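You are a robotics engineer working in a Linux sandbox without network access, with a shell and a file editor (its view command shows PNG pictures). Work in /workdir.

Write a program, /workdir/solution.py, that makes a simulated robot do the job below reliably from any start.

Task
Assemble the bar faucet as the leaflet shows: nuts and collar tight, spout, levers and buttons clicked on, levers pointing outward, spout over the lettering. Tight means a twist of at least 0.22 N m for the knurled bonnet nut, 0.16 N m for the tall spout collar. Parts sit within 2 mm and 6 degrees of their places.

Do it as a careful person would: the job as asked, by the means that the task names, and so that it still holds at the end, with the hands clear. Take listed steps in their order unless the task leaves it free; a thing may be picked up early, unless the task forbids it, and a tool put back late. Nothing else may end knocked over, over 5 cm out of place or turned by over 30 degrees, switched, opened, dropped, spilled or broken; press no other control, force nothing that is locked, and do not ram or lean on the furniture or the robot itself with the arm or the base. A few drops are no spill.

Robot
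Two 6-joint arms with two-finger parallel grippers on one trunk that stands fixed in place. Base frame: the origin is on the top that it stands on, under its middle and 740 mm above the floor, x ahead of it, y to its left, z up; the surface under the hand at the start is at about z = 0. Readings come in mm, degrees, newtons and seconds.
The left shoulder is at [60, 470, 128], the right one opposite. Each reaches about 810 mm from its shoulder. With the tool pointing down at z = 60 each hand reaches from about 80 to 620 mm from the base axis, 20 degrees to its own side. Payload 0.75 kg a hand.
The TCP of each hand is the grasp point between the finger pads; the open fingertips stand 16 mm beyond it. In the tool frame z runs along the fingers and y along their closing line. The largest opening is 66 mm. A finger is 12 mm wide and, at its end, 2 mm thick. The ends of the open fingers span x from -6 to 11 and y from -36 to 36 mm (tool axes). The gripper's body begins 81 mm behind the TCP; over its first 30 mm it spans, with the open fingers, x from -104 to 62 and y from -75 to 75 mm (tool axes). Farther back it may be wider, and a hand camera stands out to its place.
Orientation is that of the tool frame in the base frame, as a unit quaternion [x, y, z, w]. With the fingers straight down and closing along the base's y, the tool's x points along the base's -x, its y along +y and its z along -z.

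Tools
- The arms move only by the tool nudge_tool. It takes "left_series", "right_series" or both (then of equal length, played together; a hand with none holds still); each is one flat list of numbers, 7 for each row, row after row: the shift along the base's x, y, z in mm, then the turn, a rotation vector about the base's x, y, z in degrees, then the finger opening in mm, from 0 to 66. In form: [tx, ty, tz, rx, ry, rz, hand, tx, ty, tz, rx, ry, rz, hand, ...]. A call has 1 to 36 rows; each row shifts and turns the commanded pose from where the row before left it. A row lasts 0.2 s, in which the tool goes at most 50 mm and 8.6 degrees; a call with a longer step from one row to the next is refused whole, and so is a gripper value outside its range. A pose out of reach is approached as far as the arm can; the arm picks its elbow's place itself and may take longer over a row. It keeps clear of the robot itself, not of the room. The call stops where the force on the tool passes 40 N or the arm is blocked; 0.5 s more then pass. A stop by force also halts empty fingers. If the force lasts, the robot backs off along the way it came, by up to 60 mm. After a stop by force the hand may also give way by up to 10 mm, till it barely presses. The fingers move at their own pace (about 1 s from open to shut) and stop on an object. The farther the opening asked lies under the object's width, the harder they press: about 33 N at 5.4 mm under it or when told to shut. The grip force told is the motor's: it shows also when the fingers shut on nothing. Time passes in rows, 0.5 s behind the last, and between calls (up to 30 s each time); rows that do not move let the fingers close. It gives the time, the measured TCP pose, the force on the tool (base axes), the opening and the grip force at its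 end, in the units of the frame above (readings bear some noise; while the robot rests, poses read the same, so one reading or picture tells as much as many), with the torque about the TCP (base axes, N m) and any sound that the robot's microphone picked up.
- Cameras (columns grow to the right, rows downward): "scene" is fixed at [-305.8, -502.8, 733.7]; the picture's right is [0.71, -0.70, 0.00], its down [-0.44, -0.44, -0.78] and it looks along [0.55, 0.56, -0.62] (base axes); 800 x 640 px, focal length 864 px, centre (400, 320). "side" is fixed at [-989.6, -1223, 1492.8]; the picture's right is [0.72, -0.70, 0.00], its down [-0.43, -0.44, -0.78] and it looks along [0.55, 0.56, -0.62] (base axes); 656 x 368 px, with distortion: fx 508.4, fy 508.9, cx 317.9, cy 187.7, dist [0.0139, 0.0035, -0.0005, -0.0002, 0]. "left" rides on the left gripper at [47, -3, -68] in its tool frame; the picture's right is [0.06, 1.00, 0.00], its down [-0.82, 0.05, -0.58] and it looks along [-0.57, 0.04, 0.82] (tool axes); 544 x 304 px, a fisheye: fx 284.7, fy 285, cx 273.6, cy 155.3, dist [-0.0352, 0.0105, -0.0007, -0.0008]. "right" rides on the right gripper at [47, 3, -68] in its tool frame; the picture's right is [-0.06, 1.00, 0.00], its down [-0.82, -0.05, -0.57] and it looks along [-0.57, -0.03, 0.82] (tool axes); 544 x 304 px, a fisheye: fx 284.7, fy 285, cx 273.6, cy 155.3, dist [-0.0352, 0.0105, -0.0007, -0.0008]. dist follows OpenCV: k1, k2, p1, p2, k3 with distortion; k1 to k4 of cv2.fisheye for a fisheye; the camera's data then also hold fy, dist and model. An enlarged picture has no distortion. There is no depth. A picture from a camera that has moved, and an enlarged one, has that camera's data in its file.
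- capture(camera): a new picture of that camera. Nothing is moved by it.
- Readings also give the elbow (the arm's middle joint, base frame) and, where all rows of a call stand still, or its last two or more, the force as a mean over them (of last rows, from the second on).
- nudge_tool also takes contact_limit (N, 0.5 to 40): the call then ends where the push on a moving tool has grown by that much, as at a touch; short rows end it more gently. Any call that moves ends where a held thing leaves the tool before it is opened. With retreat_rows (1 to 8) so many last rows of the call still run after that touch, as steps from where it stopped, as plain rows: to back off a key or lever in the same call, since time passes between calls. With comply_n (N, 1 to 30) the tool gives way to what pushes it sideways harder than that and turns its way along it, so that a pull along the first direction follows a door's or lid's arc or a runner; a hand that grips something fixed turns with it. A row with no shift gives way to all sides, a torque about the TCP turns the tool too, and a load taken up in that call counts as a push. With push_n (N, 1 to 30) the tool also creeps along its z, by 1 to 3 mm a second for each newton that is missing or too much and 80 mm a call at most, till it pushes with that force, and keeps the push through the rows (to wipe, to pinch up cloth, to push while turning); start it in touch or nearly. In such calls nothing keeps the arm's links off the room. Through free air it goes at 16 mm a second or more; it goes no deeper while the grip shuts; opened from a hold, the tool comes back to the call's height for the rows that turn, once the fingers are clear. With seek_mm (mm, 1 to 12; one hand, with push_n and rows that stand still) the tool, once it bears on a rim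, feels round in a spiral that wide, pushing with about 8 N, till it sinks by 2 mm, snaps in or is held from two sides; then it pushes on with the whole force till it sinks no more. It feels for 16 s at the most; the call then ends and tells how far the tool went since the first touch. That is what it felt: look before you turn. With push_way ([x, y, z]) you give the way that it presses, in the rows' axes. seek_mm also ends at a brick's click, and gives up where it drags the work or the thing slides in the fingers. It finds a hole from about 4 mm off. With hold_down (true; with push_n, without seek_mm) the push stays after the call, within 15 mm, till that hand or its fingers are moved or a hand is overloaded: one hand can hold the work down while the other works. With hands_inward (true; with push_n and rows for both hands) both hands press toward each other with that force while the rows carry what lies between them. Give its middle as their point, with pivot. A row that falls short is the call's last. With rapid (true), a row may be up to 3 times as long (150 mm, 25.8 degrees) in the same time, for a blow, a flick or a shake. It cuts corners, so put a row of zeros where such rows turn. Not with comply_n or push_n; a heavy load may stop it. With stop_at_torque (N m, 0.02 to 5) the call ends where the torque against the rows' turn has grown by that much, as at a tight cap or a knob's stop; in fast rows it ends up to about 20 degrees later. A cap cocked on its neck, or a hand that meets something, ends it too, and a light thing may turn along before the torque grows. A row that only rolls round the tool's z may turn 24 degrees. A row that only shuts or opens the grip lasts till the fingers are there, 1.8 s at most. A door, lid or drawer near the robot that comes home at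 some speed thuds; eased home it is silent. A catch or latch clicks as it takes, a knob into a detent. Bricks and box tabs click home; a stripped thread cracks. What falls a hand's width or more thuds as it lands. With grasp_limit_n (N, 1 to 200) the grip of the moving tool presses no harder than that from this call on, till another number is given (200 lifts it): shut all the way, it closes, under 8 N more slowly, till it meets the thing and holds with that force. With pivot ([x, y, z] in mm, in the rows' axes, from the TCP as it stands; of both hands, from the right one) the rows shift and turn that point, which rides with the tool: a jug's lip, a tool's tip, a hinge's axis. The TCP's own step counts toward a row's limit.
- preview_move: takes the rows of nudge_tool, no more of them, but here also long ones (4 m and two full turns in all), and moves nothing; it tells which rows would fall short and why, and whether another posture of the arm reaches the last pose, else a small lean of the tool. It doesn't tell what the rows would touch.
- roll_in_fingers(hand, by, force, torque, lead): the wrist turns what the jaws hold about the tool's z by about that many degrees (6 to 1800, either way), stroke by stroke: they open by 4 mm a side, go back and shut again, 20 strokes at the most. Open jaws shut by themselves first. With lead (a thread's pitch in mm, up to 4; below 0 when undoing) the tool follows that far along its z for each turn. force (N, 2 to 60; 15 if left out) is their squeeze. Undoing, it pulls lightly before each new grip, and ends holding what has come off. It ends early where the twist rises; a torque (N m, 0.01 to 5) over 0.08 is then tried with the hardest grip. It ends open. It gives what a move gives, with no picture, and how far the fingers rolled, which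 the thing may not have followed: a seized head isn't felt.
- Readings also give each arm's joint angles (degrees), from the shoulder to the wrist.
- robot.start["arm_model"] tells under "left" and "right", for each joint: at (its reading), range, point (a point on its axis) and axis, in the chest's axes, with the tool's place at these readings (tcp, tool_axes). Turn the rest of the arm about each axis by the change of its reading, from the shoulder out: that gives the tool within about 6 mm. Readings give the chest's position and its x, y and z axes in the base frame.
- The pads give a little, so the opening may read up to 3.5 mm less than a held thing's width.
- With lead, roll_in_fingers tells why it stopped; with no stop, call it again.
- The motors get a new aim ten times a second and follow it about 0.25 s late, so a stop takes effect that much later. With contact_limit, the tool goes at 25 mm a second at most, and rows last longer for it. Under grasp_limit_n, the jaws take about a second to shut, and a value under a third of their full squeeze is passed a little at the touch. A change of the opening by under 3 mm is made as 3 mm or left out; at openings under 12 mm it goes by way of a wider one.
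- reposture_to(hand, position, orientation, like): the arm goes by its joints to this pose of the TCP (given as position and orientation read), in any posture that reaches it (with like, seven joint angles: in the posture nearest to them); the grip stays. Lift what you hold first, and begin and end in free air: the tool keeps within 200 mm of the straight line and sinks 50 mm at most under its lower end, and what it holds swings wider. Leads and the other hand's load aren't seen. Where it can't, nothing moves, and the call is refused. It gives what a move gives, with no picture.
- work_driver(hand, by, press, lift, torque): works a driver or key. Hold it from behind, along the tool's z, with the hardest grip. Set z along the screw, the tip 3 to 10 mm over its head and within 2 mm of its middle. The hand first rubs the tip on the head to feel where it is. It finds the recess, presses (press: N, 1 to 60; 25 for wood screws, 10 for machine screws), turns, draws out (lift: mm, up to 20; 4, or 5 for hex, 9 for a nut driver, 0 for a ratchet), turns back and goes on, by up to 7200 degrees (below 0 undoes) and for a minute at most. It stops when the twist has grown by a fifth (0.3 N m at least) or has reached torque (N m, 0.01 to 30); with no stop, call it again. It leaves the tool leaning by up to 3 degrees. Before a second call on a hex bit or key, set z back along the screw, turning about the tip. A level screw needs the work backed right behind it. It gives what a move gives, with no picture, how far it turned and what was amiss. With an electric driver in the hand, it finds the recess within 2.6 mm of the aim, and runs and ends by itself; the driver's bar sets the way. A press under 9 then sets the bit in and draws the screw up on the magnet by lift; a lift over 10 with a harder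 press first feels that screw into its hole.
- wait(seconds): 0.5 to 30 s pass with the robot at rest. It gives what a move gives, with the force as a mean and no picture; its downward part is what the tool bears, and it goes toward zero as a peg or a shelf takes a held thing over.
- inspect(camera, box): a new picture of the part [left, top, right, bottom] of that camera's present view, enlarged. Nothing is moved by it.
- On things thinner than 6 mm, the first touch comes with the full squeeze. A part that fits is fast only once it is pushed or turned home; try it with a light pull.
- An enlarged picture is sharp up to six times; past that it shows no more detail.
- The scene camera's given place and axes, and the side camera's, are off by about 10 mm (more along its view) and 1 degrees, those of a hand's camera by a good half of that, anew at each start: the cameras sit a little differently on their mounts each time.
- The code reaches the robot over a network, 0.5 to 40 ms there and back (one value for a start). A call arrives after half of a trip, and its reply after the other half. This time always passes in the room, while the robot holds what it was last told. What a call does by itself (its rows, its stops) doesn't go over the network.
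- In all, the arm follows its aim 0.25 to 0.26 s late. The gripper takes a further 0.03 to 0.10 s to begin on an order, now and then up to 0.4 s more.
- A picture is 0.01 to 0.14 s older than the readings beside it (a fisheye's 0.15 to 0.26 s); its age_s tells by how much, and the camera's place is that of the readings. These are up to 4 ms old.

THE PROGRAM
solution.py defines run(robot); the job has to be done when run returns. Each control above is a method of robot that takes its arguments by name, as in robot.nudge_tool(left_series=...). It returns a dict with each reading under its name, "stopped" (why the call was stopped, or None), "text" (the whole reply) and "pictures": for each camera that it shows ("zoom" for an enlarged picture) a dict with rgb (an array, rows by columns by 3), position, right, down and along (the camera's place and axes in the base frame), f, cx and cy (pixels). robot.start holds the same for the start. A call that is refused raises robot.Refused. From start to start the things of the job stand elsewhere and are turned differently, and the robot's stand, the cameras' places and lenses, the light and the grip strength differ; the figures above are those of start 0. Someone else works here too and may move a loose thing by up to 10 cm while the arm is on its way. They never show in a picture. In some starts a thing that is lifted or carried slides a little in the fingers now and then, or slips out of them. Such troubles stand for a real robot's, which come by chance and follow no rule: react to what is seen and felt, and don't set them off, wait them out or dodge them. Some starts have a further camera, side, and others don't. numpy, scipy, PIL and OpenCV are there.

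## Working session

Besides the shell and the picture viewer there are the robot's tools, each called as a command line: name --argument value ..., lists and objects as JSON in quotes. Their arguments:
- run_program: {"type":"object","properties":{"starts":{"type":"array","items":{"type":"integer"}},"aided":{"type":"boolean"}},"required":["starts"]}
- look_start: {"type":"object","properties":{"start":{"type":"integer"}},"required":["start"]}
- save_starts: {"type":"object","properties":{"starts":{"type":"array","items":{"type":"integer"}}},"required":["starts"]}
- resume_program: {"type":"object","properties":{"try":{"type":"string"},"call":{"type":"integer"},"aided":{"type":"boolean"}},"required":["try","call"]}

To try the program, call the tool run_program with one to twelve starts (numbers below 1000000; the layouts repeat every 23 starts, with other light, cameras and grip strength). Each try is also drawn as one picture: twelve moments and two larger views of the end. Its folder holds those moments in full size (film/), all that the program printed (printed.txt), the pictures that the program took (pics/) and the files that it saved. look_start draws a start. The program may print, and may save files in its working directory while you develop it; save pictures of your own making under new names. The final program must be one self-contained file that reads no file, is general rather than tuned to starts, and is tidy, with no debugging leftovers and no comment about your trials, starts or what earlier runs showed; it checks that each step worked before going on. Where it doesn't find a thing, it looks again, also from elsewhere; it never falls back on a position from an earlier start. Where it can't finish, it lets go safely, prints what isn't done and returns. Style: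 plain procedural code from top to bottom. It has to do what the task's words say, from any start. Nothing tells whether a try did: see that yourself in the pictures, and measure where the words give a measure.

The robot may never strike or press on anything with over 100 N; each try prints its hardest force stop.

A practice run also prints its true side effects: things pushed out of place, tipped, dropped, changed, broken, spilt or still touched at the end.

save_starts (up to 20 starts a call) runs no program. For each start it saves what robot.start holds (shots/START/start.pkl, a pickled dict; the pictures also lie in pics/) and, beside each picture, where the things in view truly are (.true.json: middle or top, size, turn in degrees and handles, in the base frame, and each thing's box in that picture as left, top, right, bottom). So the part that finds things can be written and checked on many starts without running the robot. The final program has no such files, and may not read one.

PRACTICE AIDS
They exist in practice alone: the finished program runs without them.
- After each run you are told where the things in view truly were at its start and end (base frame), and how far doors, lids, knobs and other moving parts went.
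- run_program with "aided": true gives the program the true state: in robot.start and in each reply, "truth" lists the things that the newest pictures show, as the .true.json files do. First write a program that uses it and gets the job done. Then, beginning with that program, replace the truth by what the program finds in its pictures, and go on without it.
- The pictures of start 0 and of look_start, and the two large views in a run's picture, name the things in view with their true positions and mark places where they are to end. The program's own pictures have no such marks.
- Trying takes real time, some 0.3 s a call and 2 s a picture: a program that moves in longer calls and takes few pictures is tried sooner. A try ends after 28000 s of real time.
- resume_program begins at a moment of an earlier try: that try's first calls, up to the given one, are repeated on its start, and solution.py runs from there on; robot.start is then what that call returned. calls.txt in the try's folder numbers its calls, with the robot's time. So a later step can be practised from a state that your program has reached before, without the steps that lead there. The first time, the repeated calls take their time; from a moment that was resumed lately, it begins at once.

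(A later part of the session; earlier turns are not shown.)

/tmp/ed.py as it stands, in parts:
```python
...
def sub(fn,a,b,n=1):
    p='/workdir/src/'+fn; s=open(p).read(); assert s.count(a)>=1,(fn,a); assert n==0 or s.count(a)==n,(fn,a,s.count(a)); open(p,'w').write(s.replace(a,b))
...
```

```bash
cd /workdir; cat src/60_plan.py src/70_handle.py
```

```text
# ---------------------------------------------------------------- keeping clear of things

# A wall stands to the left, at job.wall; to the right lies other people's work.
NEAREST_WALL, SIDE_LIMIT = 575.0, 630.0
# With the elbow straighter than this, the joints' friction reads as a large force.
BENT = 40 * DEGREE
# Balls that hold the gripper's body and the wrist, in tool axes: x, y, z, radius.
HAND_BALLS = np.array([(-10, y, -92, 26) for y in np.linspace(-56, 56, 7)]
                      + [(51, 0, -76, 18), (30, 0, -95, 20), (-50, 0, -110, 26), (-78, 0, -112, 28), (-100, 0, -116, 28),
                         (0, 0, -130, 40), (0, 0, -165, 40), (0, 0, -200, 42)])


def hand_balls(opening, held=None):
    """Balls that hold the fingers, the hand and its load, in tool axes."""
    sections = np.vstack([np.linspace(first, second, count, endpoint=False)
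                          for first, second, count in zip(FINGER, FINGER[1:], (7, 2, 3))])
    fingers = [(x, side * (opening / 2 + y), z, 0) for z, low, high, inner, outer in sections
               for x in np.linspace(low, high, 3) for y in (inner, outer) for side in (-1, 1)]
    load = surface(MODELS[held.kind], held.in_hand)[::4] if held else np.zeros((0, 3))
    return np.vstack([fingers, HAND_BALLS, np.c_[load, np.zeros(len(load))]])


def arm_balls(arm, joints, hand):
    """The hand's balls and those of the forearm and the broad upper arm, in the base frame."""
    tool, jacobian, pivots = forward(arm, joints)
    hinge = jacobian[3:, SHOULDER]
    corner = pivots[SHOULDER] + 0.98 * turn(hinge * -11.3 * DEGREE) @ (pivots[ELBOW] - pivots[SHOULDER])
    links = np.vstack([np.linspace(pivots[ELBOW], pivots[WRIST], 8), corner + 25 * hinge, corner - 25 * hinge])
    return np.vstack([np.c_[apply(tool, hand[:, :3]), hand[:, 3]], np.c_[links, np.full(len(links), 26)]])


def floor_at(job, points, body=True):
    """Height of the table, or of the board or block on it, under each point."""
    height = np.zeros(len(points))
    for slab in job.slabs + [Record(pose=raised(job.body, BLOCK_TOP), half=BLOCK_HALF)] * body:
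        inside = (abs(apply(inverse(slab.pose), points)[:, :2]) < slab.half).all(1)
        height = np.maximum(height, inside * slab.pose[2, 3])
    return height


def obstacles(job, but=None, port=None):
    """Points on everything but one part, or but the stack on the port at this y."""
    points = job.fixtures + [apply(job.body, np.vstack(block_edges())[:, :3])]
    points += [surface(MODELS[part.kind], part.pose) for part in job.loose if part is not but]
    if port is None:
        points.append(surface(BARE_BODY, job.body))
    points += [surface(MODELS[spot.kind], job.body @ spot.seat) for spot in job.steps
               if spot.on and (port is None or spot.y != port and spot.kind != "cover")]
    return cKDTree(np.vstack(points))


def clearance(arm, tree, joints, hand):
    """The least room between the arm and the things, the wall or its own base, and its least height over the floor."""
    balls = arm_balls(arm, joints, hand)
    centres, radii = balls[:, :3], balls[:, 3]
    room = np.min([tree.query(centres, distance_upper_bound=100)[0], arm.job.wall - centres[:, 1], SIDE_LIMIT + centres[:, 1]], 0)
    x, y, z = (apply(forward(arm, joints - arm.offsets)[0], hand[:, :3]) - arm.pivots[0] * [1, 1, 0]).T
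    from_base = (np.maximum(np.hypot(x, y) - 103 - 0.2 * z, z - 90) - hand[:, 3]).min()
    # The robot itself holds the hand off its base, so a tight fit there may be tried.
    from_base = max(from_base, 4 + from_base / 3)
    return min((room - radii).min(), from_base, 50), (centres[:, 2] - radii - floor_at(arm.job, centres)).min()


def room_at(arm, tree, goal, hand):
    """The clearance of the arm at a tool pose; negative where it cannot go."""
    joints = joints_for(arm, goal)
    return (-100, -100) if joints is None else clearance(arm, tree, joints, hand)


def lifted(arm, joints, height, radius=0):
    """Joint angles that hold the tool at this height over where it is, or farther out at this radius, leaning if need be."""
    tool = forward(arm, joints)[0]
    span = (tool[:3, 3] - arm.pivots[0]) * [1, 1, 0]
    place = tool[:3, 3] + UP * max(height - tool[2, 3], 0) + unit(span) * max(radius - np.linalg.norm(span), 0)
    ways = [joints_for(arm, pose(place, turn(np.cross(unit(span), UP) * lean * DEGREE) @ tool[:3, :3])) for lean in range(0, 60, 5)]
    return max((way for way in ways if way is not None), key=lambda way: min(way[ELBOW], joints[ELBOW] - DEGREE, BENT), default=joints)


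def rise(arm, height):
    start = arm.joints + arm.offsets
    return follow(arm, straight_path(arm, start, lifted(arm, start, tool_pose(arm)[2, 3] + height), 15))


def route(arm, end):
    """A path to these joint angles that rises over whatever is in the way and reaches out where the elbow would meet the wall."""
    start = arm.joints + arm.offsets
    tree, hand = obstacles(arm.job), hand_balls(max(arm.width, arm.opening), arm.held)

    def room(joints):
        return min(clearance(arm, tree, joints, hand))

    enough, choices = min(20, room(start) - 2, room(end) - 2), []
    for height, radius in product((0, 130, 170, 210, 250, 290), (0, 330)):
        stops = [start, lifted(arm, start, height, radius), lifted(arm, end, height, radius), end]
        legs = [straight_path(arm, first, second) if abs(first - second).max() > 0.01 else []
                for first, second in zip(stops, stops[1:])]
        near, far = (min(map(room, leg), default=50) for leg in (legs[0] + legs[2], legs[1]))
        choices.append(Record(spare=min(near - enough, far - 20), least=min(near, far), path=sum(legs, []) or [end]))
        if choices[-1].spare >= 0:
            break
    choices = [choice for choice in choices if choice.least > min(enough, 0) - 10]
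    need(choices, f"the {arm.side} arm has no clear way there")
    return max(choices, key=lambda choice: choice.spare).path


def travel(arm, goal):
    end = joints_for(arm, goal)
    need(end is not None, f"the {arm.side} arm cannot reach there")
    follow(arm, route(arm, end))
    need(np.linalg.norm(miss(arm, goal, np.zeros(3))) < 22, f"the {arm.side} arm was held up on its way")


def viewpoint(arm, place, distance, yaw=None):
    """A vantage with room around it and a bent elbow, as upright and as near to the given yaw, or the present one, as can be."""
    tree, hand = obstacles(arm.job), hand_balls(max(arm.width, arm.opening), arm.held)
    yaw, choices = heading(arm) if yaw is None else yaw, []
    ways = product((0, 40, 90, 150), (0, 10, 20, 30, 45, -15, -30), range(-180, 180, 30))
    for farther, lean, change in sorted(ways, key=lambda way: way[0] + 2.5 * abs(way[1]) + 0.45 * abs(way[2])):
        goal = vantage(arm, place, distance + farther, yaw + change, lean)
        sight = np.linspace(place + ring(9, 4, count=6)[:, :3], apply(goal, arm.mount[:3, 3]), 30)[2:].reshape(-1, 3)
        choices.append((min(room_at(arm, tree, goal, hand)), goal))
        if choices[-1][0] > 22 and (sight[:, 2] > floor_at(arm.job, sight)).all() and joints_for(arm, goal)[ELBOW] > BENT:
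            return goal
    room, goal = max(choices, key=lambda choice: min(choice[0], 22))
    need(room > 8, f"the {arm.side} arm has no room to look there")
    return goal


def park(arm):
    if np.linalg.norm(tool_pose(arm)[:3, 3] - parking(arm)[:3, 3]) > 40:
        travel(arm, parking(arm))


def parking(arm):
    return pose((260, 260 * arm.outward, 260), DOWN)


def make_way_for(arm):
    park(other_arm(arm))

# ---------------------------------------------------------------- picking up and setting down

STEEPEST = 58
UPSIDE_DOWN = pose(rotation=DOWN)
FINGERTIP = np.array([3.5, 0, 15])


def in_axes(rotation, covariance):
    both = np.kron(np.eye(2), rotation)
    return both @ covariance @ both.T


def sight_part(arm, part, covariance, earlier=()):
    """Look at a loose part and correct its pose; gives the picture."""
    view = look(arm, middle_of(part), KINDS[part.kind].reach + 22)
    found = fit([view], MODELS[part.kind], part.pose, covariance, 5, 0.45)
    if found is None or found.score < 0.3:
        lose(arm.job, part, f"the {part.kind} is no longer there")
    part.pose = refine([*earlier, view], MODELS[part.kind], found.pose, part.pose, covariance).pose
    return view


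def examine(arm, part):
    """Look at a loose part from close by, from two sides where it may be leaning, and at what lies around it."""
    job, reach = arm.job, KINDS[part.kind].reach
    make_way_for(arm)
    arm.opening = WIDE_OPEN
    travel(arm, viewpoint(arm, middle_of(part), 145 + reach))
    if part.kind == "spout":
        view = sight_part(arm, part, spread(5, 2, 3, 5))
    else:
        view = look(arm, middle_of(part), reach + 32)
        found = identify(job, view, part.pose[:3, 3], part)
        forget(job, part)
        if found:
            note(job, found)
        if not found or (found.kind, found.colour) != (part.kind, part.colour):
            lose(job, part, f"the {part.kind} is no longer there")
        # A button looks the same from both ends.
        if part.kind == "button" and found.pose[:3, 2] @ part.pose[:3, 2] < -0.5:
            found.pose = found.pose @ UPSIDE_DOWN
        part = found
    scan(arm)
    weed(job)
    if not on_level_ground(job, part):
        travel(arm, viewpoint(arm, middle_of(part), 145 + reach, heading(arm) + 120))
        sight, doubt = unit(part.pose[:3, 3] - view.pose[:3, 3]), spread(0.7, 0.7, 6, 5)
        doubt[:3, :3] += 7 ** 2 * np.outer(sight, sight)
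        sight_part(arm, part, doubt, [view])
    return part


def pinched(part, in_hand):
    """Whether a part that lies so in the hand touches both pads."""
    pads = [(3.5, side * KINDS[part.kind].width / 2, 10) for side in (-1, 1)]
    return cKDTree(apply(in_hand, SKINS[part.kind])).query(pads)[0].max() < 8


def fit_held(views, part, tool, slack):
    """Find a held part in pictures: nearly as it lay in the fingers, or else slid and swung between them. Gives its pose."""
    guess, best, clearest = tool @ part.in_hand, None, 0
    for slide, swing, tries in ((2.5, 6, 6), (6, 20, 16)):
        doubt = in_axes(tool[:3, :3], np.diag(np.r_[slide, slack, slide, np.radians([1, swing, 2])] ** 2))
        doubt[3:, 3:] += np.outer(guess[:3, 2], guess[:3, 2]) * (swing * DEGREE) ** 2 * (part.kind == "spout")
        found = fit(views, MODELS[part.kind], guess, doubt, tries)
        if found and (found.score - 0.25) * found.count ** 0.5 > clearest and pinched(part, inverse(tool) @ found.pose):
            best, clearest = found.pose, (found.score - 0.19) * found.count ** 0.5
            if found.score > 0.45:
                break
    return best


def sight_held(arm):
    """Look how a part lies between the fingers; tells whether it was seen. The spout is too near the lens for that."""
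    part = arm.held
    if part.kind == "spout":
        return False
    view = look(arm, apply(tool_pose(arm), part.in_hand[:3, 3]), KINDS[part.kind].reach + 22)
    found = fit_held([view], part, view.tool, 0.5)
    if found is not None:
        part.in_hand = inverse(view.tool) @ found
    return found is not None


def ease(arm, tree, goal, hand, offset):
    """The cost of going to a tool pose from some way off; infinite where there is no room."""
    room, height = room_at(arm, tree, goal, hand)
    if room > 2 and height > 1.5:
        room = min(room, room_at(arm, tree, pose(offset) @ goal, hand)[0], 22)
        if room > 2:
            joints = joints_for(arm, pose(offset) @ goal) / DEGREE
            stretch = np.interp(joints[ELBOW], (26, 38, 50), (120, 3, 0)) + np.interp(joints[WRIST], (12, 25, 35), (25, 3, 0))
            return 150 / room + np.interp(abs(joints[5]), (0, 158, 170), (0, 6.3, 25)) + 0.05 * abs(joints[3]) + stretch
    return np.inf


def way_in(part, goal):
    """From where the hand comes to grip a part: from above, but to the spout from under its arch."""
    return -60 * goal[:3, 2] if part.kind == "spout" else 38 * UP


def grip_ways(kind_name, up):
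    """The yaws of the grips on a part that has this side up, and their pitches, each with the height at which it is pinched."""
    spec, level = KINDS[kind_name], np.degrees(np.arctan2(up[1], up[0])) + np.array([0, 180])
    yaws, pitches, hold = spec.yaws, spec.pitches, spec.hold
    if kind_name == "spout":
        return yaws, [(pitch, hold) for pitch in pitches + (72, 90, 110) * bool(up[2] < 0.7)]
    if spec.yaws is ANY_WAY and up[2] < -np.cos(10 * DEGREE):
        yaws, pitches = ANY_WAY[::2], (130, -130, 150, -150, 180)
    elif spec.yaws is ANY_WAY and up[2] < np.cos(10 * DEGREE):
        yaws, pitches = level, sorted({*pitches, *range(-180, 180, 15), 40, -40, 130, -130})
    elif kind_name == "lever" and up[2] < -0.7:
        yaws, pitches, hold = (-40, 40, 140, 220), (135, -135), 9
    elif kind_name == "lever" and up[2] < 0.7:
        return level, [(side * pitch, hold) for pitch, hold in ((40, 9), (50, 9), (70, 11), (90, 12), (110, 12), (125, 13)) for side in (1, -1)]
    if kind_name == "cartridge":
        # Slanted fingers have to pass its flange.
        return yaws, [(pitch, np.interp(abs(pitch), (0, 30, 65, 90), (hold, 3.3, 3.8, 5.5))) for pitch in pitches if abs(pitch) <= 90]
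    return yaws, [(pitch, hold * np.clip(2 * np.cos(pitch * DEGREE), -1, 1)) for pitch in pitches]


def times_tried(job, goal):
    """How often a grip at about this tool pose has been tried."""
    return sum(abs(twist_between(tried, goal) * np.repeat([1, 40], 3)).max() < 15 for tried in job.tried_grips)


def grips(arm, part, frame, rim=0, spare=20):
    """The grips that the arm has room for on a part that lies so, best first: tool poses in the part's axes.
    The fingers stay over the rim's height; they open by so much more than the part's width, and by less where it is tight."""
    spec, up = KINDS[part.kind], frame[2, :3]
    opening = min(spec.width + spare, WIDE_OPEN)
    tree, hand = obstacles(arm.job, but=part), hand_balls(opening)
    choices, own = [], cKDTree(SKINS[part.kind])
    for yaw, (pitch, hold), shift in product(*grip_ways(part.kind, up), spec.shifts):
        grip = pose((0, shift, hold), about("z", yaw) @ about("y", pitch) @ DOWN) @ pose(-spec.pinch)
        tips = apply(frame @ grip, hand[hand[:, 2] > 0, :3])
        grip = pose(up * np.clip(2.5 - (tips[:, 2] - np.maximum(floor_at(arm.job, tips), rim)).min(), 0, 2.5)) @ grip
        steepness = angle_between(-grip[:3, 2], up)
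        if steepness < STEEPEST and (own.query(apply(grip, HAND_BALLS[:, :3]))[0] > HAND_BALLS[:, 3] + 8).all():
            cost = ease(arm, tree, frame @ grip, hand, way_in(part, frame @ grip)) + 0.5 * abs(pitch) + 0.2 * steepness
            cost += 0.015 * shift ** 2 + 40 * (abs(pitch) > STEEPEST) + (20 - spare)
            # A collar that the camera sees end-on does not show how it hangs in the fingers.
            cost += 15 * (part.kind == "collar" and angle_between(apply(grip, arm.mount[:3, 3]), UP) < 22)
            cost += 30 * times_tried(arm.job, frame @ grip)
            choices.append(Record(cost=cost, pose=grip, slant=abs(pitch), opening=opening))
    choices = sorted((choice for choice in choices if choice.cost < np.inf), key=lambda choice: choice.cost)
    return choices if choices or spare < 20 else grips(arm, part, frame, rim, 9)


def ways_down(arm, tree, frame, yaws, part, in_hand, over):
    """The costs and yaws at which a part, held so, can be brought down to the frame, best first."""
    hand = hand_balls(KINDS[part.kind].width + 12)
    goals = {yaw: pose(frame[:3, 3], about("z", yaw) @ frame[:3, :3]) @ inverse(in_hand) for yaw in yaws}
    return sorted((ease(arm, tree, goal, hand, UP * over), yaw) for yaw, goal in goals.items())


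def take_hold(arm, part, grip):
    """Come at a part, correcting its pose twice on the way, and shut the fingers on it."""
    spec, offset = KINDS[part.kind], way_in(part, part.pose @ grip.pose)
    arm.opening = grip.opening
    arm.job.tried_grips.append(part.pose @ grip.pose)
    travel(arm, pose(offset) @ part.pose @ grip.pose)
    first = sight_part(arm, part, spread(3, 1.5, 1.5, 3))
    lower(arm, pose(unit(offset) * (min(spec.half - spec.hold, 8) + 8)) @ part.pose @ grip.pose, spec.pinch, 2.5, unit(offset))
    sight_part(arm, part, spread(1.5, 1.2, 1.5, 2), [first])
    lower(arm, part.pose @ grip.pose, spec.pinch, 1.3, unit(offset))
    need(np.linalg.norm(miss(arm, part.pose @ grip.pose, spec.pinch)) < 5, f"the fingers cannot get at the {part.kind}")
    set_fingers(arm, 0, grasp_limit_n=spec.squeeze)
    part.home, part.in_hand = part.pose, inverse(tool_pose(arm)) @ part.pose
    part.in_hand[1, 3] -= apply(part.in_hand, apply(grip.pose, spec.pinch))[1]
    if abs(arm.width - spec.width + 1) > 4:
        lose(arm.job, part, f"the fingers missed the {part.kind}")
    forget(arm.job, part)
    arm.held = part


def lift(arm):
    """Lift a part that was just gripped; a standing spout is drawn out along its stem."""
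    if arm.held.kind == "spout" and arm.held.pose[2, 2] > 0.9:
        move(arm, pose(arm.held.pose[:3, 2] * 60) @ tool_pose(arm), 8)
    else:
        rise(arm, 35)
    sight_held(arm)


def draw_back(arm, distance):
    """Draw the empty hand back along its fingers."""
    goal = tool_pose(arm) @ pose((0, 0, -distance))
    if joints_for(arm, goal) is None:
        rise(arm, distance)
    else:
        move(arm, goal, 15)


def let_go(arm):
    """Open the fingers and leave; they are centred on the spout's tube first, so as not to drag it up."""
    part, arm.held, here = arm.held, None, tool_pose(arm)
    set_fingers(arm, arm.width + 13)
    if part.kind == "spout":
        lower(arm, here, np.zeros(3), 2.5, -here[:3, 2])
        draw_back(arm, 60)
    else:
        rise(arm, 60)


def fingertips(in_hand):
    """The corners of the fingertips in the axes of a part that is held so."""
    return apply(inverse(in_hand), FINGERTIP + [[-5, 0, 0], [5, 0, 0]])


def way_to_rest(part, in_hand):
    """The rotation in which a part held so can be set down: on one of its ends, or else lying."""
    if part.kind == "spout":
        return about("x", np.copysign(90, -in_hand[2, 1]))
    slant = angle_between(in_hand[:3, 2], -UP)
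    if slant < STEEPEST or slant > 160:
        return np.eye(3) if slant < STEEPEST else DOWN
    rest = DOWN @ in_hand[:3, :3]
    lean = np.degrees(np.arctan2(rest[0, 2], rest[2, 2]))
    return about("y", np.copysign(90, lean) - lean) @ rest


def can_be_righted(arm, part, frame):
    """Whether a part that lies so is upright, or has an easy grip with which it can be turned a quarter turn toward that."""
    slant, cost = (STEEPEST, 55) if frame[2, 2] > -0.5 else (135, 140)
    return frame[2, 2] == 1 or any(grip.slant < slant and grip.cost < cost for grip in grips(arm, part, frame))


def free_place(arm, part, in_hand, taker):
    """A pose on the bare table where a part held so can be stood upright, or else be laid ready for a better grip,
    within the reach of the arm that is to take it next; or None."""
    job, spec, rest = arm.job, KINDS[part.kind], way_to_rest(part, in_hand)
    tree, height = obstacles(job, but=part), ((spec.middle - SKINS[part.kind]) @ rest[2]).max()
    if height > spec.reach:
        return None
    height = np.clip(((spec.middle - fingertips(in_hand)) @ rest[2]).max() + 2.5, height, height + 3)
    places = np.array([(x, y, height) for x in range(110, 460, 15) for y in range(-300, 301, 15)], float)
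    room = tree.query(places)[0] - spec.reach
    for step in ring(spec.reach + 15, 0, count=8)[:, :3]:
        room -= 100 * (floor_at(job, places + step) > 0)
    span = np.max([np.hypot(*(places - other.pivots[0])[:, :2].T) for other in (arm, taker)], 0)
    merit = np.minimum(room, 55) - 0.5 * np.maximum(span - 500, 0) - 0.03 * np.linalg.norm(places - job.body[:3, 3], axis=1)
    for middle in places[np.argsort(-merit)[:60:4]]:
        for cost, yaw in ways_down(arm, tree, pose(middle, rest), ANY_WAY[::2], part, in_hand @ pose(spec.middle), 30)[:8]:
            place = pose(middle, about("z", yaw) @ rest) @ inverse(pose(spec.middle))
            skin = apply(place, SKINS[part.kind])
            if cost < 30 and tree.query(skin)[0].min() > 15 and not floor_at(job, skin).any() and can_be_righted(taker, part, place):
                return place
    return None


def set_down(arm, place):
    part, over = arm.held, 65 if arm.held.kind == "spout" else 28
    travel(arm, raised(place @ inverse(part.in_hand), over))
    sight_held(arm)
    lower(arm, raised(place @ inverse(part.in_hand), over - 18), part.in_hand[:3, 3], 1.5)
    lower(arm, raised(place @ inverse(part.in_hand), -0.5), part.in_hand[:3, 3], 4)
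    part.pose = pose((*apply(tool_pose(arm), part.in_hand[:3, 3])[:2], place[2, 3]), place[:3, :3])
    let_go(arm)
    arm.job.loose.append(part)


def release_height(spot, in_hand):
    """Where a part that is held so is let go on its spot: higher where the fingertips would meet the rim."""
    return max(spot.release, spot.rim - fingertips(in_hand)[:, 2].min())


def mounting_way(arm, spot, part, in_hand):
    """The cost and the yaw of mounting a part that is held so."""
    tree, height = obstacles(arm.job, but=part, port=spot.y), release_height(spot, in_hand)
    return ways_down(arm, tree, arm.job.body @ pose((0, spot.y, height)), spot.yaws, part, in_hand, spot.entry - height + 22)[0]


def handover_place(arm, part, in_hand, spot):
    """Where to set a part down so that the arm that is to mount it can grip it anew; or None.
    That is the arm nearest to its spot, or for a lying spout the arm of the side that it turns up."""
    side = np.copysign(200, -in_hand[2, 1]) if part.kind == "spout" else spot.y
    return free_place(arm, part, in_hand, nearest_arm(arm.job, apply(arm.job.body, (0, side, 0))))


def plan_for(part, spot, arms):
    """An arm and a grip with which the part can be mounted, or else also a place to stand it for a better grip; or None."""
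    options = sorted(((grip, arm) for arm in arms for grip in grips(arm, part, part.pose)), key=lambda option: option[0].cost)
    direct = [Record(cost=grip.cost + mounting_way(arm, spot, part, inverse(grip.pose))[0], arm=arm, grip=grip, place=None)
              for grip, arm in [option for option in options if option[0].slant <= KINDS[part.kind].slant][:14]]
    direct = min((plan for plan in direct if plan.cost < np.inf), key=lambda plan: plan.cost, default=None)
    if direct and (direct.cost < 90 or part.kind == "spout"):
        return direct
    for rank, (grip, arm) in enumerate(options):
        if sum(better.slant == grip.slant for better, _ in options[:rank]) < 4:
            place = handover_place(arm, part, inverse(grip.pose), spot)
            if place is not None:
                return Record(arm=arm, grip=grip, place=place)
    return direct


def fetch(job, spot):
    """Get the part for a spot into a hand that can mount it."""
    for _ in range(5):
        parts = find(job, spot)
        for part in parts:
            plan = plan_for(part, spot, job.arms)
            if plan:
                break
        arm = plan.arm if plan else nearest_arm(job, middle_of(part))
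        part = examine(arm, part)
        plan = plan_for(part, spot, [arm]) or plan_for(part, spot, job.arms)
        if not plan:
            lose(job, part, f"there is no room to grip the {part.kind}")
        if plan.arm is not arm:
            continue
        take_hold(arm, part, plan.grip)
        lift(arm)
        if plan.place is None and part.kind != "spout" and mounting_way(arm, spot, part, part.in_hand)[0] > 110:
            plan.place = handover_place(arm, part, part.in_hand, spot)
        if plan.place is None:
            return arm
        set_down(arm, plan.place)
    need(False, f"the {spot.kind} could not be brought into reach")
```

```bash
cd /workdir; python - <<'E'
import sys; sys.path.insert(0,'dev')
from ed import *
sub('70_handle.py','''        return level, [(side * pitch, hold) for pitch, hold in ((40, 9), (50, 9), (70, 11), (90, 12), (110, 12), (125, 13)) for side in (1, -1)]
''','''        holds = {40: 9, 50: 9, 70: 11, 90: 12, 110: 12, 125: 13}
        return level, [(side * pitch, hold) for pitch, hold in holds.items() for side in (1, -1)]
''')
E
cat src/*.py > /tmp/clean.py; python dev/lint.py /tmp/clean.py; ./mk; cp -r src /tmp/src_048
```

```text
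unused top {'run'}
attrs never read {None}
long lines []
```

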